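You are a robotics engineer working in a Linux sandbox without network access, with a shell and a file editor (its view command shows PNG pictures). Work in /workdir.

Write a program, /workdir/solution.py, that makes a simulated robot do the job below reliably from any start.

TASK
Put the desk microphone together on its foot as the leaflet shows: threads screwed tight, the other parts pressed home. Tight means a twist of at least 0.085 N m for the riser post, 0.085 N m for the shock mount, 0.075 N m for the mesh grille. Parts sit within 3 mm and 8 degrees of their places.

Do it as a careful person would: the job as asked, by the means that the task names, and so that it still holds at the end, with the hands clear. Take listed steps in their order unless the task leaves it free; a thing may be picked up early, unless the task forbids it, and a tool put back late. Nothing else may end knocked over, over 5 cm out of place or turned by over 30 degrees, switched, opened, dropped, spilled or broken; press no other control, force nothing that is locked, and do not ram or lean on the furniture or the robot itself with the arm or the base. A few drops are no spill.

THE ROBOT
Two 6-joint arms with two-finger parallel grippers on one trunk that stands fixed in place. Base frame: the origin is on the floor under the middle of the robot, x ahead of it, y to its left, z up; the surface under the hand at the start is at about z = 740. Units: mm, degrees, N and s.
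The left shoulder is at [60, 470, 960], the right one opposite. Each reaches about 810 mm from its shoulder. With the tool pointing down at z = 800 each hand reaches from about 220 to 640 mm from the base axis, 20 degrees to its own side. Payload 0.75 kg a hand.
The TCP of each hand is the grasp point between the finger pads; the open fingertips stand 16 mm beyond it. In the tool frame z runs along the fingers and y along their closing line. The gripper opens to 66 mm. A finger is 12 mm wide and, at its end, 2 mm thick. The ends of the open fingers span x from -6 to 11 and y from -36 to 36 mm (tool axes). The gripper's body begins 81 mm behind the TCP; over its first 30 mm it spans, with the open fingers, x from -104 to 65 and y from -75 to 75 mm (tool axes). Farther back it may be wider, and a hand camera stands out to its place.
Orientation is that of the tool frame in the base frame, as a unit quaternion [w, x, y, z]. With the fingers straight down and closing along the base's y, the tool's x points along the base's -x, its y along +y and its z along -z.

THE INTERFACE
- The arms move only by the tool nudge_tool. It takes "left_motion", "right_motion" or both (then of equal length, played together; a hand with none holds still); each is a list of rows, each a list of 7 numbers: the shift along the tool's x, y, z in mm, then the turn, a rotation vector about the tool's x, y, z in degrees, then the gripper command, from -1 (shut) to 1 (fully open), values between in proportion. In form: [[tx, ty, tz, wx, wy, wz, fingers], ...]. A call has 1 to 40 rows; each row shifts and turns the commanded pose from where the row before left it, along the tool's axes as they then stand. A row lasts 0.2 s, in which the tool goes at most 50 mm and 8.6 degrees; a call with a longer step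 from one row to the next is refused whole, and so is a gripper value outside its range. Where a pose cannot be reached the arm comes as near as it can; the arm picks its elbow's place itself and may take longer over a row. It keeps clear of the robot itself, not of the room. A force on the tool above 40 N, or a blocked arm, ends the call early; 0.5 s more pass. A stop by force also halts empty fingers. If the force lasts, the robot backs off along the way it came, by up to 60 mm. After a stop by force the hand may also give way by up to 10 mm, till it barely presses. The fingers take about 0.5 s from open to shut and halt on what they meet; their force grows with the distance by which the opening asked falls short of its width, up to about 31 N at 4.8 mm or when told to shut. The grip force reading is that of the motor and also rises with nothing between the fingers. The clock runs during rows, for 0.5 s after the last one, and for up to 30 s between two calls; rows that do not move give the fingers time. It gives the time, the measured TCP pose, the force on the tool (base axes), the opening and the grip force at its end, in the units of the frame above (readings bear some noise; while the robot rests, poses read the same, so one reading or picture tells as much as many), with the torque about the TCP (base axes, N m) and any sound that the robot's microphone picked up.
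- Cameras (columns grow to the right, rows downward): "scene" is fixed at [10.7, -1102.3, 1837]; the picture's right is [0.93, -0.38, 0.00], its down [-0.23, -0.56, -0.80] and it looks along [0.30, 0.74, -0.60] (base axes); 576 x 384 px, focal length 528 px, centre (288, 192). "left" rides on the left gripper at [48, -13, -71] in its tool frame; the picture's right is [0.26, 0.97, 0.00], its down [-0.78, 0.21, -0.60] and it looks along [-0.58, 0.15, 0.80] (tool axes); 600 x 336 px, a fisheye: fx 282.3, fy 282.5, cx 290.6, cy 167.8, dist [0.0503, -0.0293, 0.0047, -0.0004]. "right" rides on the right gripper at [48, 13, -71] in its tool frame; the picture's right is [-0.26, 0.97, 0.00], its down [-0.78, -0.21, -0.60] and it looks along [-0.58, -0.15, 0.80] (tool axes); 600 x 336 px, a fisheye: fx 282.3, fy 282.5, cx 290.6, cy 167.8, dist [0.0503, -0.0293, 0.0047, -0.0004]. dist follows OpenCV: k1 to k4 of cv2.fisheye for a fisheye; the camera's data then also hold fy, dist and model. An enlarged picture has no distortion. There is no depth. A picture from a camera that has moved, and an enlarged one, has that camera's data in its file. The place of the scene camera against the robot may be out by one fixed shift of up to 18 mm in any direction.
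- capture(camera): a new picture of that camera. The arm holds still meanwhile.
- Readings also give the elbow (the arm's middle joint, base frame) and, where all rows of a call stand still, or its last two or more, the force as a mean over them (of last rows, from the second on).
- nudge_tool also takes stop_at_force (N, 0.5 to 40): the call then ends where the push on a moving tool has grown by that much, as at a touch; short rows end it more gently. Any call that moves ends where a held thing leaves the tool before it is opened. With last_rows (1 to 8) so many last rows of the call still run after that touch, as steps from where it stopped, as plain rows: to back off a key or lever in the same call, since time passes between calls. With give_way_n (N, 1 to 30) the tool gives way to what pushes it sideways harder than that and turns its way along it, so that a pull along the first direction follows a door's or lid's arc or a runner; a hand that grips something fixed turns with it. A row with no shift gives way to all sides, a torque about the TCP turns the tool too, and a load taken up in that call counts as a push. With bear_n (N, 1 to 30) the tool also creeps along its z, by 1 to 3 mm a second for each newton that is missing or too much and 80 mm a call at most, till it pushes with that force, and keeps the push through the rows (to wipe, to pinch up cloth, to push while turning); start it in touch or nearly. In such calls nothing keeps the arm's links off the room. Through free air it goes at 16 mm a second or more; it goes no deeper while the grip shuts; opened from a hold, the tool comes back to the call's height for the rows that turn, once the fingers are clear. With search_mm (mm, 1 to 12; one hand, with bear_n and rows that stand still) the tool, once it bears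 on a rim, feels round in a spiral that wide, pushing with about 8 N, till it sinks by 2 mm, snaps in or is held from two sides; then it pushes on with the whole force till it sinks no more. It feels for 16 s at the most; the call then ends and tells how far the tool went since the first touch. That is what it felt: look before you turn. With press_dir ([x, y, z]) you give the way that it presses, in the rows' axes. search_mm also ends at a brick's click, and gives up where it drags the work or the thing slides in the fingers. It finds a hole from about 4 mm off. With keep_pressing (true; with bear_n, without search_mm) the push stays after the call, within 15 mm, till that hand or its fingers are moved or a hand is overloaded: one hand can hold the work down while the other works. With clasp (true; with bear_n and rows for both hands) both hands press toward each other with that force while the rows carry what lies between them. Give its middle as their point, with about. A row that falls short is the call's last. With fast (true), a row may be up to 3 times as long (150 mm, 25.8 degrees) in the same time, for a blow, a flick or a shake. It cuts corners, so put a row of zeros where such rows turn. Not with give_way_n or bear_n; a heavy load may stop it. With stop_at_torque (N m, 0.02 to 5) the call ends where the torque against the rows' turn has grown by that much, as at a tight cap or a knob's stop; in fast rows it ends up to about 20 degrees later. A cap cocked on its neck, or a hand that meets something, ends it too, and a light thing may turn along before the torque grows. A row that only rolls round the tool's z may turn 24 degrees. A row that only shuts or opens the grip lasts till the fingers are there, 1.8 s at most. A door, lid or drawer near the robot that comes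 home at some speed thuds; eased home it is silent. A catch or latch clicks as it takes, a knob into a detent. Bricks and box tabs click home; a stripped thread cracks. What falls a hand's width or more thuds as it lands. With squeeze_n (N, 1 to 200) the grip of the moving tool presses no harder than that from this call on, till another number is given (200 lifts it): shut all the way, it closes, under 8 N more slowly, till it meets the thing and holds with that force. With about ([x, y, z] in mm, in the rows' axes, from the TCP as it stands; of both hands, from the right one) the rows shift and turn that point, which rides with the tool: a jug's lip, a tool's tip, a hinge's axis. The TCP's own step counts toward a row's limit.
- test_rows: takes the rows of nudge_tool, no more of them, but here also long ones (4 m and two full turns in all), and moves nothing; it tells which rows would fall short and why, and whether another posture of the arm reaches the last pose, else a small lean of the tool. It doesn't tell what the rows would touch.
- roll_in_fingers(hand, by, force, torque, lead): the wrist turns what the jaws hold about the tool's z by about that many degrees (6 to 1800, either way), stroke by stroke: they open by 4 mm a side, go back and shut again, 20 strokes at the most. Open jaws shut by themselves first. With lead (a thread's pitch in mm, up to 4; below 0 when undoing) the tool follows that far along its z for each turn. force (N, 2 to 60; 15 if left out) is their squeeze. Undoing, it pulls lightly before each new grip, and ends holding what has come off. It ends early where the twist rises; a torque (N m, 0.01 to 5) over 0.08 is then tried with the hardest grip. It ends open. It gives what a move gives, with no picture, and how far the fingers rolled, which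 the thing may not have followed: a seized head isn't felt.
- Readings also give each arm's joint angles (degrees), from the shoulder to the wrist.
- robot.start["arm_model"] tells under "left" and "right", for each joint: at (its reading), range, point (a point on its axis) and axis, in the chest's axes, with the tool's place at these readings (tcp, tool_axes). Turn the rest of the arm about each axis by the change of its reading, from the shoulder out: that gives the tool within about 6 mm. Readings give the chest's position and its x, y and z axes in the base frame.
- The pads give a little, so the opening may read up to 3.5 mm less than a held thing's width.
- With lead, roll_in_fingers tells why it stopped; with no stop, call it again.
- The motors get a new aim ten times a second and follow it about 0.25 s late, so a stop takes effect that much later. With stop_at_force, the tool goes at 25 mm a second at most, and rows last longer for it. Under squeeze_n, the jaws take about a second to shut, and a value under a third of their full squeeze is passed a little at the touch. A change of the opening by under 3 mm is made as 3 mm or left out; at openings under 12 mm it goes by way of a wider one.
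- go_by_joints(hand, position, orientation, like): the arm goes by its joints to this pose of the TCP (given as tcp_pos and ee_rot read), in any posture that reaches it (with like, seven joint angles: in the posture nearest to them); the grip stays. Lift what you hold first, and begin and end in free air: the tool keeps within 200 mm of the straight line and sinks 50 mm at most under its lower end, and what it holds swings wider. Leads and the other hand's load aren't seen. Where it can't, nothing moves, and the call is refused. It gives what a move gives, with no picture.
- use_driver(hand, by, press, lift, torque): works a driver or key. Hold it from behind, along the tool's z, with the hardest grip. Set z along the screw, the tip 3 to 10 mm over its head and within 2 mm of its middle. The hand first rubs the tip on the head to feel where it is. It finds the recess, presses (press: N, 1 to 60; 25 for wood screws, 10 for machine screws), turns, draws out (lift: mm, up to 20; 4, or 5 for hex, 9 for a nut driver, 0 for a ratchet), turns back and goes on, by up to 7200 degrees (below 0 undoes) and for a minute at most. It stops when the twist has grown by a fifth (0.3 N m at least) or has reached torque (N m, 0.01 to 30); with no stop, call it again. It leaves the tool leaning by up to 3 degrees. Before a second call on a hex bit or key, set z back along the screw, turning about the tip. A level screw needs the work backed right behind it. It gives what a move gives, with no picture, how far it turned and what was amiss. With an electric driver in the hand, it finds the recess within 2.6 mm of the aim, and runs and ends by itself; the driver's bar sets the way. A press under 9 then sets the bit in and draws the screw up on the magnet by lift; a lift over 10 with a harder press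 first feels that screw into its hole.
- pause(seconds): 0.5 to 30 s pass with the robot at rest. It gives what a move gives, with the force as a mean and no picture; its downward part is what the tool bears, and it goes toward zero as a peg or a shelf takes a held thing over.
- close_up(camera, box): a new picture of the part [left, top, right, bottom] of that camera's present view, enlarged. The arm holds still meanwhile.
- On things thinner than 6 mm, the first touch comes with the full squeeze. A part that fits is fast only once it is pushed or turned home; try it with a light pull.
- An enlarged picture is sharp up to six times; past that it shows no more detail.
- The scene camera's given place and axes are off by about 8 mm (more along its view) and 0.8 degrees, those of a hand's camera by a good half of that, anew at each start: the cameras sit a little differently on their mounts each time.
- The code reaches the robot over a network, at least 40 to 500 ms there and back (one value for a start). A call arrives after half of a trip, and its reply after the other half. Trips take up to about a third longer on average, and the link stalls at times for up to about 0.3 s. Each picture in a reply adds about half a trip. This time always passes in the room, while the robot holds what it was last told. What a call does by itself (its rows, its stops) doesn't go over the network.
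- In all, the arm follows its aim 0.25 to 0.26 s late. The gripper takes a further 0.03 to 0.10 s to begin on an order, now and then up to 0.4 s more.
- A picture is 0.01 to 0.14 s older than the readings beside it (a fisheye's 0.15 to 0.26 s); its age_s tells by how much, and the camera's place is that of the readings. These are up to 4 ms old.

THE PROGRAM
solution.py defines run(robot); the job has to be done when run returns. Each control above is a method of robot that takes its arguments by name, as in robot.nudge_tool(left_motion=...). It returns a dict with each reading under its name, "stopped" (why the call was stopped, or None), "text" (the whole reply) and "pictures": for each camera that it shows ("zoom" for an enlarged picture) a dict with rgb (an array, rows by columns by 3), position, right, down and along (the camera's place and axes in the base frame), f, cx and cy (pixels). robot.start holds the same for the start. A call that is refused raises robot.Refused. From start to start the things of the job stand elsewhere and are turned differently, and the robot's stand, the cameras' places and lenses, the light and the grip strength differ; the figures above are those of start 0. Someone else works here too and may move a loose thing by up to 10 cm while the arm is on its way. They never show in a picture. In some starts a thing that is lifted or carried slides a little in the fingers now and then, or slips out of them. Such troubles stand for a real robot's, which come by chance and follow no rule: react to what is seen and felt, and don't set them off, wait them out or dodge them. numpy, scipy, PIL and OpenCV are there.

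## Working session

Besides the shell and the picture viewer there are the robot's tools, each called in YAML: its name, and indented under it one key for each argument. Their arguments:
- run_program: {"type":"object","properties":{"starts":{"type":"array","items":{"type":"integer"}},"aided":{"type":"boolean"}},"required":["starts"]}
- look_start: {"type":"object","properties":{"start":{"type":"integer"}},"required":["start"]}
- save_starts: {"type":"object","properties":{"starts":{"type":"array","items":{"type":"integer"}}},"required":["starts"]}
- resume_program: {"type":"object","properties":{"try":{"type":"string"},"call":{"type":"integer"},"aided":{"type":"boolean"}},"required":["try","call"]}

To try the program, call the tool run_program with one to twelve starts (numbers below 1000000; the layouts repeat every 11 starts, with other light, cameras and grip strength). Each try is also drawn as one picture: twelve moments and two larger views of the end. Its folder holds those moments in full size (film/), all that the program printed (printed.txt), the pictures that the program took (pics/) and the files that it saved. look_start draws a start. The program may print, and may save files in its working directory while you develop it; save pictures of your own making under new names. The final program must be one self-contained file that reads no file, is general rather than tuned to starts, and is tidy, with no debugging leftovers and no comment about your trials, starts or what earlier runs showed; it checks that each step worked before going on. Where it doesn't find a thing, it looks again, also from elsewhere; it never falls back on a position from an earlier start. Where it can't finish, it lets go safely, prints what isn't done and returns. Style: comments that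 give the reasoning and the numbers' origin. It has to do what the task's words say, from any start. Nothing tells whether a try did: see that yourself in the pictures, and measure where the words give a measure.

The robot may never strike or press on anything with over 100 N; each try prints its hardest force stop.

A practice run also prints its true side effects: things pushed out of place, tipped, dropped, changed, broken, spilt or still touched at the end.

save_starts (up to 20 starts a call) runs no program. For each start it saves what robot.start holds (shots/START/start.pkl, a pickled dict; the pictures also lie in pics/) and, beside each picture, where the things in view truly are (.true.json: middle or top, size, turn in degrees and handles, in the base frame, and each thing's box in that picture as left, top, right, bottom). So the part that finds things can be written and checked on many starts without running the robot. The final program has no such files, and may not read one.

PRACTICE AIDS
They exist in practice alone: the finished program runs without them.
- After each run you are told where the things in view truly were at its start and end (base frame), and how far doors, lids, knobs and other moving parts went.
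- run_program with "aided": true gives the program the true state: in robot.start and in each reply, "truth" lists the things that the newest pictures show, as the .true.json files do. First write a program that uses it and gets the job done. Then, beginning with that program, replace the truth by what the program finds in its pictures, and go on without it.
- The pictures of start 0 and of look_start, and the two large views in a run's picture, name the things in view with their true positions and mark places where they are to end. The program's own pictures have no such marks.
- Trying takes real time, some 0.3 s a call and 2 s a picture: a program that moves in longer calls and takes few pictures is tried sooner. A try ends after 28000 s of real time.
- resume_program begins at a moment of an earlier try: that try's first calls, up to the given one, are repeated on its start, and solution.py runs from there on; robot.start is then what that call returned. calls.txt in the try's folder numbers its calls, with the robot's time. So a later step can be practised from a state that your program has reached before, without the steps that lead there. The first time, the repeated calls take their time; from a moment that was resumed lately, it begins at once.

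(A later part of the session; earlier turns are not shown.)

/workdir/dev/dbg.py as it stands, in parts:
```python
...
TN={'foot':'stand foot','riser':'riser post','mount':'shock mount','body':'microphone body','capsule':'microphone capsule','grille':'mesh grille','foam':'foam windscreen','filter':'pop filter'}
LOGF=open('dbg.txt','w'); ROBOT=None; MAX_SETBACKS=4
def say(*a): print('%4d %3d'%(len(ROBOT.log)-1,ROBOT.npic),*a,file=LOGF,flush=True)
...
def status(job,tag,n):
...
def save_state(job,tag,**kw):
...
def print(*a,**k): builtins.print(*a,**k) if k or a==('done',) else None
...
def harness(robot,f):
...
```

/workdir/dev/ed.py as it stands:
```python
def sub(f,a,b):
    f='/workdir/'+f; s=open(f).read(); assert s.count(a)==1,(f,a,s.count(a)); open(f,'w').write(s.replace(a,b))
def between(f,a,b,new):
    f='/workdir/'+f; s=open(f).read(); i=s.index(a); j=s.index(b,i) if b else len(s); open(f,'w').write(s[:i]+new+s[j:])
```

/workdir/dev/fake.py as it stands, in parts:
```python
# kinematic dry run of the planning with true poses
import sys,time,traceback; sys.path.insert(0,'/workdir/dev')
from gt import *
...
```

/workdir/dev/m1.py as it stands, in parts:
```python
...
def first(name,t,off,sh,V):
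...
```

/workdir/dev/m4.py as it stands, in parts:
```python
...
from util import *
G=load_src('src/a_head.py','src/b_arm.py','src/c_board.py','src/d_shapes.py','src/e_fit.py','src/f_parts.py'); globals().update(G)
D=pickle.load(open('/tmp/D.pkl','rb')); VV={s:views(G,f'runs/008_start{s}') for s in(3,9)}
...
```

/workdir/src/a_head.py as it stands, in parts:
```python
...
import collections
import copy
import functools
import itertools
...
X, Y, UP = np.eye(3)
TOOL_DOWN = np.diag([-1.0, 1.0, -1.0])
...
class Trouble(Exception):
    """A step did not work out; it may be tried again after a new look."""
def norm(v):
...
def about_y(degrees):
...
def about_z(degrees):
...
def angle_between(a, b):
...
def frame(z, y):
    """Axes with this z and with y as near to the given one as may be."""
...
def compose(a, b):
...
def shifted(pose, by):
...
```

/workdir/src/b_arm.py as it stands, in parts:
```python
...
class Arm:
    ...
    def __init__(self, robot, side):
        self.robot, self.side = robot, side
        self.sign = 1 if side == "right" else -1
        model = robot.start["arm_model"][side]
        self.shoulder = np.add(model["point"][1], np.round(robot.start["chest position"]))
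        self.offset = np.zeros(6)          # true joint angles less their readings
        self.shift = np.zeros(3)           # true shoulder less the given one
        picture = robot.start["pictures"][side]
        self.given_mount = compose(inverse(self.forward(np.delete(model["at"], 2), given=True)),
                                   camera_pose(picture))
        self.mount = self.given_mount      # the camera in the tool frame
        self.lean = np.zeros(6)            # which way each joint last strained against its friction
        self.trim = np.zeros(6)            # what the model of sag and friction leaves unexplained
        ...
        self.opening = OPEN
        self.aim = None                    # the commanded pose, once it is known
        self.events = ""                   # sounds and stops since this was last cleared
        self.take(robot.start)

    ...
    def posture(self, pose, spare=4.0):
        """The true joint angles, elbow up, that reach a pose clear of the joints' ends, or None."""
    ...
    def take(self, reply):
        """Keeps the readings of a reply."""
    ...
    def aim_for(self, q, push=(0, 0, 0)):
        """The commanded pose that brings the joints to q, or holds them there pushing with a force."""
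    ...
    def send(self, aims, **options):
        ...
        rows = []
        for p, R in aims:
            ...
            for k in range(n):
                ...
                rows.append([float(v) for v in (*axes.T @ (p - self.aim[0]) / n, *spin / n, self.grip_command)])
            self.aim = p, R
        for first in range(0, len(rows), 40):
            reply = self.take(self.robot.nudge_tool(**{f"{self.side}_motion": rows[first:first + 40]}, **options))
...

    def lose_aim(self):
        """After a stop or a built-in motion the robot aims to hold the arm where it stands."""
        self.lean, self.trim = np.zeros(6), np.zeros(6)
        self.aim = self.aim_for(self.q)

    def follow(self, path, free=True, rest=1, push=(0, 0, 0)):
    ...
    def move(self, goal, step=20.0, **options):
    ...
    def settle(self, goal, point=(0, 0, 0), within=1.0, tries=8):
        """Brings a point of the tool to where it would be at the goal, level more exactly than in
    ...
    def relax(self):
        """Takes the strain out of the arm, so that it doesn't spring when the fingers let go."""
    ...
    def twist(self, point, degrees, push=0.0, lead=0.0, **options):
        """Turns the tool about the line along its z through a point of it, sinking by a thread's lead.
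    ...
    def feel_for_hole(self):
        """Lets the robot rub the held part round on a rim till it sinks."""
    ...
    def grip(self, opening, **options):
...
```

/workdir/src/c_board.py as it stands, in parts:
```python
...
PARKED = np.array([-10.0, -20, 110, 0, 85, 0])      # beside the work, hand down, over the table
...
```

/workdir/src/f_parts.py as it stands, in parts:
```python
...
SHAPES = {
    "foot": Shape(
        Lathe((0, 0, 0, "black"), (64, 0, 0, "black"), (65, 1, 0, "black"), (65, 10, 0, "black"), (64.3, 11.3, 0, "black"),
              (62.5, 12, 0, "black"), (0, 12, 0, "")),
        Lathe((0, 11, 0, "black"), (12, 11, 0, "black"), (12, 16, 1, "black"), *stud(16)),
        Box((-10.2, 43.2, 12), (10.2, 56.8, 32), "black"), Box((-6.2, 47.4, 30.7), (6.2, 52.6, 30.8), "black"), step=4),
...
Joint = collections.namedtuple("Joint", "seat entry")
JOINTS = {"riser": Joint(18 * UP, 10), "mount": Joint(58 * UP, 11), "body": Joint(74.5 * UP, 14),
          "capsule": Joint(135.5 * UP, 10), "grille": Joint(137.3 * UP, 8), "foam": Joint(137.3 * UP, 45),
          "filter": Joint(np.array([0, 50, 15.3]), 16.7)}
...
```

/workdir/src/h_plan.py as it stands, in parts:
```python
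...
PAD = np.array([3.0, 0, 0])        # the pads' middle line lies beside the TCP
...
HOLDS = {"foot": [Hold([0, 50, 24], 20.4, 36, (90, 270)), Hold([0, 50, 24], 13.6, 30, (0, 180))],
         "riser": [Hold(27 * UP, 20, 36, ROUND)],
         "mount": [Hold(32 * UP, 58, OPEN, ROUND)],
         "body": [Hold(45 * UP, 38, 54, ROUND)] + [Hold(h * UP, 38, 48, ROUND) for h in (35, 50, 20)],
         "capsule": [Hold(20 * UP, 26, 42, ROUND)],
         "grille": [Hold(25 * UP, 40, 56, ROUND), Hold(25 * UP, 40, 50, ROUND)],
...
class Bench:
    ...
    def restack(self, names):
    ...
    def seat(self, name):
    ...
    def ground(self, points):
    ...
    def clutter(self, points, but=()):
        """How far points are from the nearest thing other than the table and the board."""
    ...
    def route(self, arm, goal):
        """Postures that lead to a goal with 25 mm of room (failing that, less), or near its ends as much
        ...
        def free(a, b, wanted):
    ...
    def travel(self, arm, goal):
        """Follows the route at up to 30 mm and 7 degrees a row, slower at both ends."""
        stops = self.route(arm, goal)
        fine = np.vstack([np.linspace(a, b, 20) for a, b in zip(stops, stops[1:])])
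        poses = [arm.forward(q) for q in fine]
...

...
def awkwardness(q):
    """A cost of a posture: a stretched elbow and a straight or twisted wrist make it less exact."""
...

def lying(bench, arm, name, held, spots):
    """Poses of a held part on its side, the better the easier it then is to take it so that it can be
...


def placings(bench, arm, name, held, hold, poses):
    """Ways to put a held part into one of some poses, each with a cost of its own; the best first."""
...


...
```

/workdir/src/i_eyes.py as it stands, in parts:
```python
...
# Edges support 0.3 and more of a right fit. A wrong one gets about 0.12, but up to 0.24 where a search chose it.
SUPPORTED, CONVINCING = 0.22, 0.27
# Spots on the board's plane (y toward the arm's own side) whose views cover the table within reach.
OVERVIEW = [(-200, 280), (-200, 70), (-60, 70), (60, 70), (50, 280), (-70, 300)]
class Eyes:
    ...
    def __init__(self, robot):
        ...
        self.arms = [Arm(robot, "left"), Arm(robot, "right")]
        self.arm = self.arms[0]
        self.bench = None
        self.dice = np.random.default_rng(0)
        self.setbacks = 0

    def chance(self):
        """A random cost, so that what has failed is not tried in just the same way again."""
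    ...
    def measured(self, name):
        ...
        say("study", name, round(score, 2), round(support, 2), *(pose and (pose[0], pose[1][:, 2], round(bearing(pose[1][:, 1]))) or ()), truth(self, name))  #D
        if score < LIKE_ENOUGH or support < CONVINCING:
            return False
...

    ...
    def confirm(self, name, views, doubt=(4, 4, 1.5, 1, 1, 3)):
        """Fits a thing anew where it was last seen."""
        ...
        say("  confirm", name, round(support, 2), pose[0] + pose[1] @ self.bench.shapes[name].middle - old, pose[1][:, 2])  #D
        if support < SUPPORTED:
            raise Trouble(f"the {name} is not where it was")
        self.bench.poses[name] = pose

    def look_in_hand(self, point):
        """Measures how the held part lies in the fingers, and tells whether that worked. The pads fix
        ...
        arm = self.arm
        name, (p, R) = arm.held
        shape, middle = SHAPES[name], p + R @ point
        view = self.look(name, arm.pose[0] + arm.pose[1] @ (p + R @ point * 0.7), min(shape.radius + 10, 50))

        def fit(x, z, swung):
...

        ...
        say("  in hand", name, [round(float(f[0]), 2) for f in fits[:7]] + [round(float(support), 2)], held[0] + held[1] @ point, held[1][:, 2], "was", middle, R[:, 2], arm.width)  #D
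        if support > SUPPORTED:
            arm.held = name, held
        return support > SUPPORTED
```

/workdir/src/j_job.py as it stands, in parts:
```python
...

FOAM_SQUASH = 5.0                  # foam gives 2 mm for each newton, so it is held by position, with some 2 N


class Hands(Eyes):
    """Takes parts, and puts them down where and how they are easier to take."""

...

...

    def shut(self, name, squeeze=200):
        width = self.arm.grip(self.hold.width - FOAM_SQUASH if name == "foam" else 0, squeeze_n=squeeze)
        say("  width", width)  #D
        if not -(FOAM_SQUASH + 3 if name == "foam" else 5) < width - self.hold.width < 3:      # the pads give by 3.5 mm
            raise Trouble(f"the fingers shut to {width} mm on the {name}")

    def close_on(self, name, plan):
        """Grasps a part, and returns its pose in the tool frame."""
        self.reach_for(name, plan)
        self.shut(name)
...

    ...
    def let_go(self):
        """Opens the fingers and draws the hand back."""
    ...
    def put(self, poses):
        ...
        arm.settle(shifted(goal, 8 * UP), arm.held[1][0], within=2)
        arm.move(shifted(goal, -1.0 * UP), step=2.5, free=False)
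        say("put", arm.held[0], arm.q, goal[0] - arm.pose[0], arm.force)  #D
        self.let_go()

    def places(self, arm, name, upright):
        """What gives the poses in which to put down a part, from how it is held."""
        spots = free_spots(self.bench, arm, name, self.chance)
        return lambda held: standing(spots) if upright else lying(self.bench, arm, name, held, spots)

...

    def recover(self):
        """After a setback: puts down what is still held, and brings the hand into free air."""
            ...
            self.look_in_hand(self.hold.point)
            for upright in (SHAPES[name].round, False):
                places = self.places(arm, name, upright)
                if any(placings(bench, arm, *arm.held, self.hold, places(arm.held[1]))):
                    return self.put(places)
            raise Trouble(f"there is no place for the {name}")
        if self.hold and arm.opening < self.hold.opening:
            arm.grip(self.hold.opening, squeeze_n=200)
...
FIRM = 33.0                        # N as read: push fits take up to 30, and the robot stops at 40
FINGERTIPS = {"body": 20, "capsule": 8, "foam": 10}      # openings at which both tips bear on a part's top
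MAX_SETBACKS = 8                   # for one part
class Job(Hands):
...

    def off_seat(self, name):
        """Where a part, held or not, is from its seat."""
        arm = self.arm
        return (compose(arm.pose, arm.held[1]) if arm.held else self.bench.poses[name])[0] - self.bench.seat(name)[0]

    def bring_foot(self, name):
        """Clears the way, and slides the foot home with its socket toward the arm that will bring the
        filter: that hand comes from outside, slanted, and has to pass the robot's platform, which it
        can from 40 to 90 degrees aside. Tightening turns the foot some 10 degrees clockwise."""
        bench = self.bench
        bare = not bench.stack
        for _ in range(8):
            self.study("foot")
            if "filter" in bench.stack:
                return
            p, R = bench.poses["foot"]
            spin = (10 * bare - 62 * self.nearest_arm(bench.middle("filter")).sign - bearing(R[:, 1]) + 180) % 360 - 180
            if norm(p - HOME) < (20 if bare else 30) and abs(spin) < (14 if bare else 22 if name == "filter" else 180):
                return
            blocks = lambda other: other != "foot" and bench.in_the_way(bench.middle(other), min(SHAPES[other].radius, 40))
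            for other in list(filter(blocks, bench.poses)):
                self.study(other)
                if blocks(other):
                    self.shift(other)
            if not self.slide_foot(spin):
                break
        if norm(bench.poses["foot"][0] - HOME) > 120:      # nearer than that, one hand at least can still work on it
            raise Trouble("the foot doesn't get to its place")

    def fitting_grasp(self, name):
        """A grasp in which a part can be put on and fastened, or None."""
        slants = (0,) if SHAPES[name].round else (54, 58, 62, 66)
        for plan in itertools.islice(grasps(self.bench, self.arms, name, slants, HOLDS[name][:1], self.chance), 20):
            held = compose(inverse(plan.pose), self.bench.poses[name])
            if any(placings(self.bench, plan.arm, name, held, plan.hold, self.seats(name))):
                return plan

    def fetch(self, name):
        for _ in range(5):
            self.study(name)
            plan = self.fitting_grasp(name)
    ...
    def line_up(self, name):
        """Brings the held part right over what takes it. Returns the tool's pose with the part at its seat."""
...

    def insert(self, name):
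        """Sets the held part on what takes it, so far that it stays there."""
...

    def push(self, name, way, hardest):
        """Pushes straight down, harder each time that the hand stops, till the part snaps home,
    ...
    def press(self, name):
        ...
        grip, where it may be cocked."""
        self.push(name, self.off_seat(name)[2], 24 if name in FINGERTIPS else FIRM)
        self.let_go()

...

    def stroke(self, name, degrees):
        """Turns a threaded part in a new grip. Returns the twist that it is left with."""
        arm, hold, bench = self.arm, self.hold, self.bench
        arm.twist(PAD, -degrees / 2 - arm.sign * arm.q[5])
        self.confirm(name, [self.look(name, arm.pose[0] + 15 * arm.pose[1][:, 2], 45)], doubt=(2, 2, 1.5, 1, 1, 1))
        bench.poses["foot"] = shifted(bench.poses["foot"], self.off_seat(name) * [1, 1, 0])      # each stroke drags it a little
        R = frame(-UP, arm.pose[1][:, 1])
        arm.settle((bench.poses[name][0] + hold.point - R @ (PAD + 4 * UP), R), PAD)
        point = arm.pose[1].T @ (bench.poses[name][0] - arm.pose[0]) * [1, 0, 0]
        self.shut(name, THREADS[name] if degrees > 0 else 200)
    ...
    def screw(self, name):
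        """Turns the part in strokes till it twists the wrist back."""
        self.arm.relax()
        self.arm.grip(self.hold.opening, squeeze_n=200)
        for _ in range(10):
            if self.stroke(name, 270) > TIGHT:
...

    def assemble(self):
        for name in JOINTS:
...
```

```bash
cd /workdir; cat > /tmp/e.py <<'E'
import sys; sys.path.insert(0,'/workdir/dev')
from ed import *
B='src/b_arm.py'
sub(B,'''        self.aim = None                    # the commanded pose, once it is known
''','''        self.aim = None                    # the commanded pose
        self.aim_guessed = False
''')
sub(B,'''        """After a stop or a built-in motion the robot aims to hold the arm where it stands."""
        self.lean, self.trim = np.zeros(6), np.zeros(6)
        self.aim = self.aim_for(self.q)
''','''        """After a stop or a built-in motion the robot aims to hold the arm where it stands. That aim is
        known to a degree or two, which will do nearby but would grow to centimetres along a long way."""
        self.lean, self.trim = np.zeros(6), np.zeros(6)
        self.aim, self.aim_guessed = self.aim_for(self.q), True
''')
sub(B,'''        self.aim = p, R
        if self.take(reply)["stopped"]:''','''        self.aim, self.aim_guessed = (p, R), False
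        if self.take(reply)["stopped"]:''')
sub('src/h_plan.py','''        stops = self.route(arm, goal)
        fine''','''        if arm.aim_guessed:
            arm.relax()
        stops = self.route(arm, goal)
        fine''')
between('src/h_plan.py','def lying(','def placings(','''def lying(bench, arm, name, held, spots, anyhow):
    """Poses of a held part on its side, the better the easier it then is to take it so that it can be
    stood up: slanted from its top, with the block on the hand's back toward that top. Where it has to be
    put down anyhow, it may also be set on one end and left to tip over."""
    shape, point = SHAPES[name], HOLDS[name][0].point
    below = held[1][2] * ([1, 1, 0] if shape.round else Y)      # the tool as upright as may be; the hoop flat
    found = []
    for tilt in (0, 10, -10, 25, -25, 50, -50) if anyhow else (0,):
        flat = about_y(tilt) @ frame(X, UP) @ frame(UP, -below).T
        low = ((shape.hull - point) @ flat.T)[:, 2].min()
        for (rank, spot), yaw in itertools.product(enumerate(spots), range(0, 360, 15)):
            R = about_z(yaw) @ flat
            pose = spot - low * UP - R @ point, R
            q = arm.posture((spot - low * UP, about_z(yaw) @ about_y(33) @ TOOL_DOWN), spare=20)
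            points = shape.hull @ R.T + pose[0]
            if (anyhow or q is not None) and np.all(bench.ground(points) == spot[2]) and bench.clutter(points, but=[name]).min() > 20:
                cost = rank / 2 + abs(tilt) / 4 + (5 if q is None else awkwardness(q))
                # Fingers on the filter's thin stem reach below it; it is then let go a little above the table.
                found += [(cost + gap, shifted(pose, gap * UP)) for gap in ((0, 4, 8, 12) if anyhow or not shape.round else (0,))]
    return found


''')
F='src/f_parts.py'
sub(F,'"foam": Joint(137.3 * UP, 45)','"foam": Joint(148.5 * UP, 39)')
I='src/i_eyes.py'
sub(I,'''SUPPORTED, CONVINCING = 0.22, 0.27
''','''SUPPORTED, CONVINCING = 0.2, 0.27
FAINT = {"grille": 0.7, "foam": 0.8}      # these get less: one has a rim that mirrors the table, the other is blunt
''')
sub(I,'support < CONVINCING:','support < CONVINCING * FAINT.get(name, 1):')
sub(I,'''        if support < SUPPORTED:
            raise Trouble(f"the {name} is not where it was")''','''        if support < SUPPORTED * FAINT.get(name, 1):
            raise Trouble(f"the {name} is not where it was")''')
sub(I,'''        name, (p, R) = arm.held
        shape,''','''        name, (p, R) = arm.held
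        if name == "foam":      # squashed, it no longer has its shape; it finds its own way over the grille's dome
            return True
        shape,''')
sub(I,'''        if support > SUPPORTED:
            arm.held = name, held
        return support > SUPPORTED''','''        if support > CONVINCING:
            arm.held = name, held
        return support > CONVINCING''')
J='src/j_job.py'
sub(J,'''FOAM_SQUASH = 5.0                  # foam gives 2 mm for each newton, so it is held by position, with some 2 N


class Hands''','''class Hands''')
between(J,'    def shut(self','    def close_on','''    def shut(self, name, squeeze=200):
        """The pads give by 3.5 mm. Foam gives by 2 mm for each newton, so it gets just a few."""
        squeeze, give = (5, 24) if name == "foam" else (squeeze, 5)
        width = self.arm.grip(0, squeeze_n=squeeze)
        say("  width", width)  #D
        if not -give < width - self.hold.width < 3:
            raise Trouble(f"the fingers shut to {width} mm on the {name}")

''')
sub(J,'''        arm.move(shifted(goal, -1.0 * UP), step=2.5, free=False)
''','''        for height in (2, -1):
            arm.move(shifted(goal, height * UP), step=2.5, free=False)
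            if arm.force[2] > 12:      # more than the joints' friction makes
                break
''')
sub(J,'''    def places(self, arm, name, upright):''','''    def places(self, arm, name, upright, anyhow=False):''')
sub(J,'lying(self.bench, arm, name, held, spots)','lying(self.bench, arm, name, held, spots, anyhow)')
sub(J,'''            for upright in (SHAPES[name].round, False):
                places = self.places(arm, name, upright)
''','''            for upright in (SHAPES[name].round, False):
                places = self.places(arm, name, upright, anyhow=True)
''')
between(J,'    def insert(self','    def push(self','''    def sunk(self, name, by):
        """Whether the held part has gone so far into what takes it. The hand alone doesn't tell: it
        also sinks if the part gives way in the fingers, or slips off to one side."""
        seen = self.look_in_hand(self.hold.point)
        status(self, "  sunk?", name)  #D
        return seen and self.off_seat(name)[2] < JOINTS[name].entry - by and norm(self.off_seat(name)[:2]) < 6

    def insert(self, name):
        """Sets the held part on what takes it, so far that it stays there."""
        bench, arm, entry = self.bench, self.arm, JOINTS[name].entry
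        for _ in range(3):
            goal = self.line_up(name)
            save_state(self, "hover_" + name, goal=goal)  #D
            arm.move(shifted(goal, (entry - 9) * UP), step=2, free=False)
            status(self, "  down", name)  #D
            if name == "foam" or self.sunk(name, 2.2):
                break
            arm.feel_for_hole()
            status(self, "  searched", name)  #D
            # The grille can't fall off the capsule, and turning makes it drop into its thread.
            if self.sunk(name, -3 if name == "grille" else 1.5):
                break
            try:
                arm.move(shifted(goal, (entry + 22) * UP), step=5, free=False)
            except Trouble:
                if "left the tool" in arm.events:
                    raise
                break      # what holds it so firmly has taken it
        else:
            raise Trouble(f"the {name} doesn't go on")
        p, R = bench.seat(name)
        bench.poses[name], arm.held = (p + max(0, self.off_seat(name)[2]) * UP, R), None
        bench.restack(bench.stack + [name])

''')
sub(J,'''        self.push(name, self.off_seat(name)[2], 24 if name in FINGERTIPS else FIRM)
        self.let_go()''','''        if name != "foam":      # that slides down only once it is round again
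            self.push(name, self.off_seat(name)[2], 24 if name in FINGERTIPS else FIRM)
        self.let_go()''')
sub(J,'''        arm.twist(PAD, -degrees / 2 - arm.sign * arm.q[5])
        self.confirm(name,''','''        if arm.aim_guessed:
            arm.relax()
        arm.twist(PAD, -degrees / 2 - arm.sign * arm.q[5])
        self.confirm(name,''')
sub(J,'''        self.arm.relax()
        self.arm.grip(self.hold.opening, squeeze_n=200)
        for _ in range(10):''','''        arm = self.arm
        arm.relax()
        arm.grip(self.hold.opening, squeeze_n=200)
        if angle_between(arm.pose[1][:, 2], -UP) > 5:      # the part had swung in the fingers
            arm.move(self.over(name), step=5)
        for _ in range(10):''')
sub(J,'''        R = frame(-UP, arm.pose[1][:, 1])
        arm.settle((bench.poses[name][0] + hold.point - R @ (PAD + 4 * UP), R), PAD)
''','''        arm.settle(self.over(name), PAD)
''')
sub(J,'''    def stroke(self, name, degrees):''','''    def over(self, name):
        """The tool's pose straight over a part on the stack, with the fingers round it."""
        R = frame(-UP, self.arm.pose[1][:, 1])
        return self.bench.poses[name][0] + self.hold.point - R @ (PAD + 4 * UP), R

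    def stroke(self, name, degrees):''')
E
python3 /tmp/e.py; cat dev/fake.py; grep -n "PARKED" src/*.py | head -3; grep -n FOAM_SQ src/*.py dev/*.py
```

```text
# kinematic dry run of the planning with true poses
import sys,time,traceback; sys.path.insert(0,'/workdir/dev')
from gt import *
G=src(); globals().update({k:v for k,v in G.items() if not k.startswith('__')}); GT=pickle.load(open('dev/gt.pkl','rb'))
G['say']=lambda *a:print('   ',*a) if VERB and not str(a[0]).startswith('  ') else None; G['truth']=lambda *a:''; G['status']=lambda *a:None; G['save_state']=lambda *a,**k:None; G['MAX_SETBACKS']=2
VERB='-v' in sys.argv
class R:
    class Refused(Exception): pass
def follow(s,path,**k):
    s.reading=path[-1]-s.offset; s.rows=getattr(s,'rows',0)+len(path)
    if s.opening>0: s.width=s.opening
def grip(s,o,**k): s.opening=o; s.width=o if o else JOB.hold.width; return s.width
Arm.follow=follow; Arm.grip=grip; Arm.relax=lambda s:None; Arm.wait=lambda s,r=0:None
Arm.settle=lambda s,g,*a,**k:np.zeros(3)
Job.look=lambda s,*a:1
def study(s,n):
    b=s.bench; s.use(s.nearest_arm(b.middle(n))); sh=b.shapes[n]; V=s.views(n,b.middle(n),135+min(110,sh.radius),0)
    if len(V)<2: print('      only',len(V),'views',n)
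Job.study=study; Job.confirm=lambda s,*a,**k:None; Job.look_in_hand=lambda s,p:True
def fasten(s,n):
    s.arm.move(shifted(s.arm.pose,-s.off_seat(n)[2]*UP)); s.let_go(); s.bench.poses[n]=s.bench.seat(n)
    if n in THREADS or n=='filter' and '-r' not in sys.argv: s.felt.add(n)
Job.screw=Job.press=fasten; Job.push=lambda s,n,*a:s.felt.add(n)
def sits(s,n):
    V=s.views(n,s.bench.seat(n)[0]+20*UP,190,65,slope=58)
    if len(V)<2: print('      only',len(V),'views check',n)
    return True
Job.sits=sits
_co=Job.close_on
def co(s,n,p): TAKES.append('%s%s%.0f'%(n[:4],p.arm.side[0].upper(),p.cost)); return _co(s,n,p)
Job.close_on=co
for s in [int(a) for a in sys.argv[1:] if a[0]!='-']:
    r=R(); r.start=pickle.load(open(f'shots/{s%11}/start.pkl','rb')); JOB=j=Job(r); TAKES=[]
    board,cal=pickle.load(open(f'runs/013_start{s}/cal.pkl','rb'))
    for a,c in zip(j.arms,cal): a.offset,a.shift,a.mount=c; a.reading=PARKED-a.offset
    j.bench=Bench(board); j.bench.poses={n:v[0] for n,v in GT[s].items()}; t0=time.time()
    try: j.assemble()
    except Exception: print(" | ".join(l.split(" in ")[-1] for l in traceback.format_exc().split("\n") if "File" in l or "Error" in l))
    print(s,'%.0fs'%(time.time()-t0),sum(getattr(a,'rows',0) for a in j.arms),*TAKES,flush=True)
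src/c_board.py:245:PARKED = np.array([-10.0, -20, 110, 0, 85, 0])      # beside the work, hand down, over the table
src/i_eyes.py:30:            self.bench.travel(self.arm, PARKED)
src/i_eyes.py:41:            arm.jump(PARKED)
```

```bash
cd /workdir; cat > /tmp/e.py <<'E'
import sys; sys.path.insert(0,'/workdir/dev')
from ed import *
J='src/j_job.py'
between(J,'    def off_seat(self','    def bring_foot','')
between(J,'    def recover(self','        if self.hold and arm.opening <','''    def off_seat(self, name):
        """Where a part, held or not, is from its seat."""
        arm = self.arm
        return (compose(arm.pose, arm.held[1]) if arm.held else self.bench.poses[name])[0] - self.bench.seat(name)[0]

    def leave_on_stack(self, name):
        """From now on the part counts as on the microphone, whatever the fingers do."""
        bench = self.bench
        bench.poses[name] = shifted(bench.seat(name), np.clip(self.off_seat(name)[2], 0, JOINTS[name].entry) * UP)
        bench.restack(bench.stack + [name])
        self.arm.held = None

    def lift(self, height):
        """Lifts the held part as far as the arm can; tells whether it came free."""
        arm = self.arm
        goals = [shifted(arm.pose, share * height * UP) for share in (1, 0.6, 0.3)]
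        try:
            arm.move(next(filter(arm.line, goals), arm.pose), step=5, free=False)
        except Trouble:
            if "force" not in arm.events:
                raise
            return False
        return True

    def recover(self):
        """After a setback: puts down what is still held, and brings the hand into free air."""
        arm, bench = self.arm, self.bench
        arm.relax()
        if bench is None:
            return
        if arm.held:
            name = arm.held[0]
            dropped, arm.events = arm.width < 3 or "left the tool" in arm.events, ""
            if not dropped and self.lift(50):
                self.look_in_hand(self.hold.point)
                for upright in (SHAPES[name].round, False):
                    places = self.places(arm, name, upright, anyhow=True)
                    if any(placings(bench, arm, *arm.held, self.hold, places(arm.held[1]))):
                        return self.put(places)
                raise Trouble(f"there is no place for the {name}")
            # A part that is dropped, or caught, is looked for below the hand first.
            if name == list(JOINTS)[len(bench.stack)] and norm(self.off_seat(name)[:2]) < 15:
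                self.leave_on_stack(name)
            else:
                p = arm.pose[0] * [1, 1, 0]
                bench.poses[name], arm.held = (p + bench.ground(p) * UP, np.eye(3)), None
''')
between(J,'''            if self.sunk(name, -3 if''','    def push(self','''            if self.sunk(name, -3 if name == "grille" else 1.5) or not self.lift(24):
                break      # what holds it so firmly that it can't be lifted has taken it
        else:
            raise Trouble(f"the {name} doesn't go on")
        self.leave_on_stack(name)

''')
sub(J,'bench, arm, entry = self.bench, self.arm, JOINTS[name].entry\n        for _ in range(3):','arm, entry = self.arm, JOINTS[name].entry\n        for _ in range(3):')
between(J,'    def assemble(self',None,'''    def persist(self, step, *arguments):
        """Tries a step till it works; after each setback the hand is first brought to safety."""
        for self.setbacks in range(MAX_SETBACKS + 1):
            try:
                if self.setbacks:
                    self.recover()
                return step(*arguments)
            except (Trouble, self.robot.Refused) as trouble:
                print(f"Setback: {trouble}.")
                say("TROUBLE", trouble)  #D
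        raise Trouble("too many setbacks")

    def park(self):
        if self.bench:
            self.bench.travel(self.arm, PARKED)

    def assemble(self):
        for name in JOINTS:
            self.persist(self.fit, name)


def run(robot):
    job = Job(robot)
    with contextlib.suppress(Trouble):
        job.persist(job.set_up)
        job.assemble()
    with contextlib.suppress(Trouble):
        job.persist(job.recover)
        job.persist(job.park)
    missing = [name for name in JOINTS if name not in job.fitted]
    print(f"Not done: {', '.join(missing)}." if missing else "The microphone is put together.")
''')
sub('src/a_head.py','import copy\n','import contextlib\nimport copy\n')
E
python3 /tmp/e.py
cat > dev/full.py <<'E'
_run=run
def run(robot): harness(robot,_run)
E
sed -i "s/^def print(\*a,\*\*k).*/def print(*a,**k): builtins.print(*a,**k) if k or not str(a[0]).startswith('Setback') else None/; s/MAX_SETBACKS=4/MAX_SETBACKS=5/" dev/dbg.py
python3 dev/fake.py 11 12 13 14 2>&1 | tail; ./build.sh dev/log.py dev/dbg.py dev/full.py
```

```text
11 20s 2101 footL1 riseR1 riseR0 mounL3 bodyL0 bodyL0 bodyL0 capsL0 grilR0 grilR1 grilR0 foamR0 filtR6 filtR0
12 8s 2237 grilR0 footL1 riseL1 riseL0 riseL0 mounL0 bodyL1 bodyL0 capsR0 capsR0 grilR0 foamR0 filtR5 filtR0
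13 11s 2246 riseR0 footL0 riseR0 riseR0 mounL0 bodyL5 bodyL2 bodyL0 capsL0 capsL0 grilR3 grilR0 foamR0 filtR5 filtR0
14 11s 2195 grilR1 footL1 riseL0 riseL0 riseL0 mounL0 bodyL1 bodyL0 bodyL0 capsL0 grilR0 foamR0 foamR0 filtR4 filtR0
```

run_program:
  starts: [33,34,35,36,37,38,39,40,41,42,43]
  aided: true

```text
start 33: the program ran to its end; ended at 1637 s after 735 calls; force stops 0; side effects: none; picture: runs/026_start33/film.png
truly, at the start (base frame, mm): stand foot middle [525.0, 70.0, 764.0], turned -90.0 degrees; riser post middle [427.0, -121.0, 755.0], turned -179.0 degrees; shock mount middle [455.0, 341.0, 761.0], turned 71.0 degrees; microphone body middle [642.0, 237.0, 767.0], turned -129.0 degrees; microphone capsule middle [456.0, 190.0, 763.0], turned -116.0 degrees; mesh grille middle [477.0, -60.0, 768.0], turned -115.0 degrees; foam windscreen middle [473.0, -178.0, 778.0], turned 180.0 degrees; pop filter middle [643.0, -48.0, 765.0], turned 0.0 degrees; beige project board middle [565.0, 70.0, 750.0], turned -90.0 degrees
truly, at the end (base frame, mm): stand foot middle [300.0, 6.0, 756.0], turned 26.0 degrees; riser post middle [300.0, 6.0, 784.0], turned -14.0 degrees; shock mount middle [300.0, 6.0, 817.0], turned 81.0 degrees; microphone body middle [300.0, 6.0, 849.0], turned 24.0 degrees; microphone capsule middle [299.0, 6.0, 891.0], turned -126.0 degrees; mesh grille middle [300.0, 6.0, 903.0], turned 96.0 degrees; foam windscreen middle [335.0, 222.0, 767.0], turned 64.0 degrees; pop filter middle [643.0, -48.0, 765.0], turned 0.0 degrees
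Not done: foam, filter.

start 34: the program ran to its end; ended at 1332 s after 591 calls; force stops 0; side effects: none; picture: runs/026_start34/film.png
truly, at the start (base frame, mm): stand foot middle [479.0, 67.0, 764.0], turned 167.0 degrees; riser post middle [643.0, 329.0, 755.0], turned 89.0 degrees; shock mount middle [445.0, 281.0, 767.0], turned 41.0 degrees; microphone body middle [635.0, 201.0, 767.0], turned -167.0 degrees; microphone capsule middle [564.0, -105.0, 763.0], turned -13.0 degrees; mesh grille middle [367.0, -90.0, 760.0], turned 87.0 degrees; foam windscreen middle [535.0, -195.0, 775.0], turned -104.0 degrees; pop filter middle [643.0, -48.0, 765.0], turned 0.0 degrees; beige project board middle [565.0, 70.0, 750.0], turned -90.0 degrees
truly, at the end (base frame, mm): stand foot middle [302.0, 7.0, 756.0], turned 29.0 degrees; riser post middle [302.0, 7.0, 784.0], turned 156.0 degrees; shock mount middle [302.0, 7.0, 817.0], turned -11.0 degrees; microphone body middle [302.0, 7.0, 849.0], turned -4.0 degrees; microphone capsule middle [426.0, 197.0, 753.0], turned 9.0 degrees; mesh grille middle [364.0, -176.0, 766.0], turned -69.0 degrees; foam windscreen middle [535.0, -195.0, 775.0], turned -104.0 degrees; pop filter middle [643.0, -48.0, 765.0], turned 0.0 degrees
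Not done: capsule, grille, foam, filter.

start 35: the program ran to its end; ended at 1596 s after 751 calls; force stops 1, the hardest at 40 N; side effects: none; picture: runs/026_start35/film.png
truly, at the start (base frame, mm): stand foot middle [459.0, 90.0, 764.0], turned -1.0 degrees; riser post middle [455.0, -24.0, 758.0], turned 121.0 degrees; shock mount middle [533.0, 266.0, 767.0], turned 129.0 degrees; microphone body middle [667.0, 90.0, 767.0], turned -180.0 degrees; microphone capsule middle [567.0, 67.0, 763.0], turned 174.0 degrees; mesh grille middle [507.0, -168.0, 768.0], turned -68.0 degrees; foam windscreen middle [423.0, -138.0, 775.0], turned -111.0 degrees; pop filter middle [643.0, -48.0, 765.0], turned 0.0 degrees; beige project board middle [565.0, 70.0, 750.0], turned -90.0 degrees
truly, at the end (base frame, mm): stand foot middle [300.0, 9.0, 756.0], turned 15.0 degrees; riser post middle [300.0, 9.0, 784.0], turned -41.0 degrees; shock mount middle [300.0, 9.0, 817.0], turned 34.0 degrees; microphone body middle [300.0, 9.0, 849.0], turned -23.0 degrees; microphone capsule middle [300.0, 9.0, 890.0], turned -140.0 degrees; mesh grille middle [300.0, 9.0, 903.0], turned -46.0 degrees; foam windscreen middle [300.0, 9.0, 919.0], turned -46.0 degrees; pop filter middle [313.0, -40.0, 853.0], turned -166.0 degrees
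The microphone is put together.

start 36: the program ran to its end; ended at 1598 s after 699 calls; force stops 0; side effects: none; picture: runs/026_start36/film.png
truly, at the start (base frame, mm): stand foot middle [426.0, 118.0, 764.0], turned -172.0 degrees; riser post middle [512.0, 345.0, 758.0], turned -1.0 degrees; shock mount middle [397.0, 320.0, 767.0], turned 151.0 degrees; microphone body middle [619.0, 302.0, 767.0], turned 151.0 degrees; microphone capsule middle [503.0, 244.0, 763.0], turned 85.0 degrees; mesh grille middle [334.0, 19.0, 760.0], turned -156.0 degrees; foam windscreen middle [505.0, -43.0, 778.0], turned 19.0 degrees; pop filter middle [591.0, 7.0, 765.0], turned -1.0 degrees; beige project board middle [515.0, 126.0, 750.0], turned -91.0 degrees; microphone leaflet middle [792.0, 208.0, 873.0], turned -85.0 degrees
truly, at the end (base frame, mm): stand foot middle [305.0, 9.0, 756.0], turned 24.0 degrees; riser post middle [305.0, 9.0, 784.0], turned -158.0 degrees; shock mount middle [305.0, 9.0, 817.0], turned 89.0 degrees; microphone body middle [305.0, 9.0, 849.0], turned 121.0 degrees; microphone capsule middle [305.0, 9.0, 890.0], turned 38.0 degrees; mesh grille middle [305.0, 9.0, 903.0], turned 137.0 degrees; foam windscreen middle [305.0, 9.0, 919.0], turned 76.0 degrees; pop filter middle [326.0, -38.0, 853.0], turned -156.0 degrees
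The microphone is put together.

start 37: the program ran to its end; ended at 1599 s after 718 calls; force stops 0; side effects: none; picture: runs/026_start37/film.png
truly, at the start (base frame, mm): stand foot middle [477.0, -87.0, 764.0], turned 75.0 degrees; riser post middle [534.0, 84.0, 758.0], turned -94.0 degrees; shock mount middle [450.0, 187.0, 767.0], turned 104.0 degrees; microphone body middle [676.0, 109.0, 767.0], turned -146.0 degrees; microphone capsule middle [547.0, 248.0, 753.0], turned -30.0 degrees; mesh grille middle [374.0, -345.0, 760.0], turned -47.0 degrees; foam windscreen middle [539.0, -245.0, 778.0], turned -79.0 degrees; pop filter middle [643.0, -148.0, 765.0], turned 0.0 degrees; beige project board middle [565.0, -30.0, 750.0], turned -90.0 degrees
truly, at the end (base frame, mm): stand foot middle [305.0, 6.0, 756.0], turned 32.0 degrees; riser post middle [305.0, 6.0, 784.0], turned -25.0 degrees; shock mount middle [305.0, 6.0, 817.0], turned 97.0 degrees; microphone body middle [305.0, 6.0, 849.0], turned 5.0 degrees; microphone capsule middle [305.0, 6.0, 891.0], turned 57.0 degrees; mesh grille middle [305.0, 6.0, 903.0], turned 168.0 degrees; foam windscreen middle [305.0, 6.0, 919.0], turned -71.0 degrees; pop filter middle [332.0, -37.0, 853.0], turned -148.0 degrees; teal t-shirt middle [580.0, 720.0, 742.0], its own corners (two of the hem, then the upper outer ends) [[213.0, 969.0, 742.0], [213.0, 471.0, 742.0], [763.0, 358.0, 741.0], [762.0, 1082.0, 741.0]], the middle of its top edge [893.0, 720.0, 742.0], 100% lying open
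The microphone is put together.

start 38: the program ran to its end; ended at 1601 s after 734 calls; force stops 1, the hardest at 40 N; side effects: none; picture: runs/026_start38/film.png
truly, at the start (base frame, mm): stand foot middle [429.0, 42.0, 763.0], turned 140.0 degrees; riser post middle [592.0, 307.0, 758.0], turned -104.0 degrees; shock mount middle [471.0, 256.0, 767.0], turned -42.0 degrees; microphone body middle [664.0, 230.0, 767.0], turned 110.0 degrees; microphone capsule middle [483.0, 177.0, 763.0], turned -126.0 degrees; mesh grille middle [549.0, -122.0, 768.0], turned 115.0 degrees; foam windscreen middle [421.0, -159.0, 775.0], turned 120.0 degrees; pop filter middle [643.0, -48.0, 765.0], turned 0.0 degrees; beige project board middle [565.0, 70.0, 750.0], turned -90.0 degrees
truly, at the end (base frame, mm): stand foot middle [301.0, 12.0, 756.0], turned 20.0 degrees; riser post middle [301.0, 12.0, 784.0], turned -165.0 degrees; shock mount middle [301.0, 12.0, 817.0], turned -154.0 degrees; microphone body middle [301.0, 12.0, 849.0], turned -105.0 degrees; microphone capsule middle [301.0, 12.0, 890.0], turned -137.0 degrees; mesh grille middle [301.0, 12.0, 903.0], turned 156.0 degrees; foam windscreen middle [301.0, 12.0, 919.0], turned -173.0 degrees; pop filter middle [319.0, -36.0, 853.0], turned -159.0 degrees
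The microphone is put together.

start 39: the program ran to its end; ended at 1668 s after 700 calls; force stops 2, the hardest at 40 N; side effects: none; picture: runs/026_start39/film.png
truly, at the start (base frame, mm): stand foot middle [442.0, 11.0, 763.0], turned -5.0 degrees; riser post middle [520.0, -171.0, 758.0], turned 107.0 degrees; shock mount middle [483.0, 160.0, 767.0], turned 145.0 degrees; microphone body middle [644.0, 7.0, 767.0], turned -147.0 degrees; microphone capsule middle [577.0, -209.0, 763.0], turned -11.0 degrees; mesh grille middle [447.0, -274.0, 768.0], turned 120.0 degrees; foam windscreen middle [541.0, -337.0, 770.0], turned -153.0 degrees; pop filter middle [650.0, -176.0, 765.0], turned -1.0 degrees; beige project board middle [574.0, -57.0, 750.0], turned -91.0 degrees
truly, at the end (base frame, mm): stand foot middle [310.0, -2.0, 756.0], turned 30.0 degrees; riser post middle [310.0, -2.0, 784.0], turned -85.0 degrees; shock mount middle [310.0, -2.0, 817.0], turned 119.0 degrees; microphone body middle [310.0, -2.0, 849.0], turned -66.0 degrees; mesh grille middle [310.0, -2.0, 903.0], turned 104.0 degrees; foam windscreen middle [310.0, -2.0, 919.0], turned -106.0 degrees; pop filter middle [335.0, -46.0, 853.0], turned -150.0 degrees; teal t-shirt middle [580.0, 670.0, 742.0], its own corners (two of the hem, then the upper outer ends) [[213.0, 919.0, 742.0], [213.0, 421.0, 742.0], [763.0, 308.0, 741.0], [762.0, 1032.0, 741.0]], the middle of its top edge [893.0, 670.0, 742.0], 100% lying open
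The microphone is put together.

start 40: the program ran to its end; ended at 1585 s after 787 calls; force stops 0; side effects: none; picture: runs/026_start40/film.png
truly, at the start (base frame, mm): stand foot middle [455.0, 66.0, 764.0], turned 87.0 degrees; riser post middle [347.0, 164.0, 750.0], turned -24.0 degrees; shock mount middle [448.0, 290.0, 767.0], turned -63.0 degrees; microphone body middle [675.0, 132.0, 767.0], turned -91.0 degrees; microphone capsule middle [576.0, 279.0, 763.0], turned -39.0 degrees; mesh grille middle [446.0, -146.0, 768.0], turned 31.0 degrees; foam windscreen middle [551.0, -77.0, 778.0], turned -153.0 degrees; pop filter middle [643.0, -48.0, 765.0], turned 0.0 degrees; beige project board middle [565.0, 70.0, 750.0], turned -90.0 degrees
truly, at the end (base frame, mm): stand foot middle [300.0, 6.0, 756.0], turned 37.0 degrees; riser post middle [300.0, 6.0, 784.0], turned 6.0 degrees; shock mount middle [300.0, 6.0, 817.0], turned -119.0 degrees; microphone body middle [300.0, 6.0, 849.0], turned 29.0 degrees; microphone capsule middle [299.0, 6.0, 891.0], turned -72.0 degrees; mesh grille middle [300.0, 6.0, 903.0], turned 128.0 degrees; foam windscreen middle [300.0, 6.0, 919.0], turned -80.0 degrees; pop filter middle [331.0, -35.0, 853.0], turned -140.0 degrees
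The microphone is put together.

start 41: the program ran to its end; ended at 1689 s after 702 calls; force stops 0; side effects: none; picture: runs/026_start41/film.png
truly, at the start (base frame, mm): stand foot middle [389.0, 137.0, 764.0], turned 81.0 degrees; riser post middle [305.0, 332.0, 750.0], turned -175.0 degrees; shock mount middle [526.0, 196.0, 767.0], turned -69.0 degrees; microphone body middle [535.0, 294.0, 767.0], turned -107.0 degrees; microphone capsule middle [394.0, 24.0, 763.0], turned 95.0 degrees; mesh grille middle [453.0, 0.0, 774.0], turned -90.0 degrees; foam windscreen middle [401.0, -147.0, 775.0], turned -141.0 degrees; pop filter middle [593.0, 2.0, 765.0], turned 0.0 degrees; beige project board middle [515.0, 120.0, 750.0], turned -90.0 degrees
truly, at the end (base frame, mm): stand foot middle [300.0, 13.0, 756.0], turned 32.0 degrees; riser post middle [300.0, 13.0, 784.0], turned -51.0 degrees; shock mount middle [300.0, 13.0, 817.0], turned -98.0 degrees; microphone body middle [300.0, 13.0, 849.0], turned -106.0 degrees; microphone capsule middle [300.0, 13.0, 891.0], turned 91.0 degrees; mesh grille middle [300.0, 13.0, 903.0], turned 109.0 degrees; foam windscreen middle [300.0, 13.0, 919.0], turned -161.0 degrees; pop filter middle [327.0, -30.0, 853.0], turned -148.0 degrees
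The microphone is put together.

start 42: the program ran to its end; ended at 1872 s after 877 calls; force stops 0; side effects: none; picture: runs/026_start42/film.png
truly, at the start (base frame, mm): stand foot middle [493.0, -50.0, 764.0], turned -180.0 degrees; riser post middle [481.0, 57.0, 758.0], turned -172.0 degrees; shock mount middle [564.0, 189.0, 767.0], turned -92.0 degrees; microphone body middle [680.0, 184.0, 767.0], turned 101.0 degrees; microphone capsule middle [482.0, 233.0, 755.0], turned -156.0 degrees; mesh grille middle [490.0, -182.0, 768.0], turned 83.0 degrees; foam windscreen middle [491.0, -292.0, 776.0], turned 162.0 degrees; pop filter middle [643.0, -148.0, 765.0], turned 0.0 degrees; beige project board middle [565.0, -30.0, 750.0], turned -90.0 degrees
truly, at the end (base frame, mm): stand foot middle [303.0, -10.0, 756.0], turned 37.0 degrees; riser post middle [303.0, -10.0, 784.0], turned 119.0 degrees; shock mount middle [303.0, -10.0, 817.0], turned -112.0 degrees; microphone body middle [303.0, -10.0, 849.0], turned 42.0 degrees; microphone capsule middle [303.0, -10.0, 890.0], turned -177.0 degrees; mesh grille middle [303.0, -10.0, 903.0], turned -57.0 degrees; foam windscreen middle [303.0, -10.0, 919.0], turned -6.0 degrees; pop filter middle [334.0, -50.0, 853.0], turned -143.0 degrees
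The microphone is put together.

start 43: the program ran to its end; ended at 1701 s after 767 calls; force stops 0; side effects: none; picture: runs/026_start43/film.png
truly, at the start (base frame, mm): stand foot middle [529.0, -27.0, 764.0], turned -91.0 degrees; riser post middle [489.0, 131.0, 758.0], turned 111.0 degrees; shock mount middle [510.0, 216.0, 767.0], turned -111.0 degrees; microphone body middle [592.0, 183.0, 767.0], turned -78.0 degrees; microphone capsule middle [426.0, -140.0, 753.0], turned 90.0 degrees; mesh grille middle [522.0, -170.0, 768.0], turned -92.0 degrees; foam windscreen middle [487.0, -254.0, 778.0], turned -111.0 degrees; pop filter middle [645.0, -147.0, 765.0], turned -1.0 degrees; beige project board middle [569.0, -28.0, 750.0], turned -91.0 degrees
truly, at the end (base frame, mm): stand foot middle [305.0, 6.0, 756.0], turned 29.0 degrees; riser post middle [305.0, 6.0, 784.0], turned -123.0 degrees; shock mount middle [305.0, 6.0, 817.0], turned 179.0 degrees; microphone body middle [305.0, 6.0, 849.0], turned -109.0 degrees; microphone capsule middle [305.0, 7.0, 890.0], turned 87.0 degrees; mesh grille middle [305.0, 6.0, 903.0], turned 38.0 degrees; foam windscreen middle [305.0, 6.0, 919.0], turned -79.0 degrees; pop filter middle [329.0, -38.0, 853.0], turned -152.0 degrees; teal t-shirt middle [580.0, 720.0, 742.0], its own corners (two of the hem, then the upper outer ends) [[213.0, 969.0, 742.0], [213.0, 471.0, 742.0], [763.0, 358.0, 741.0], [762.0, 1082.0, 741.0]], the middle of its top edge [893.0, 720.0, 742.0], 100% lying open
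The microphone is put together.
```

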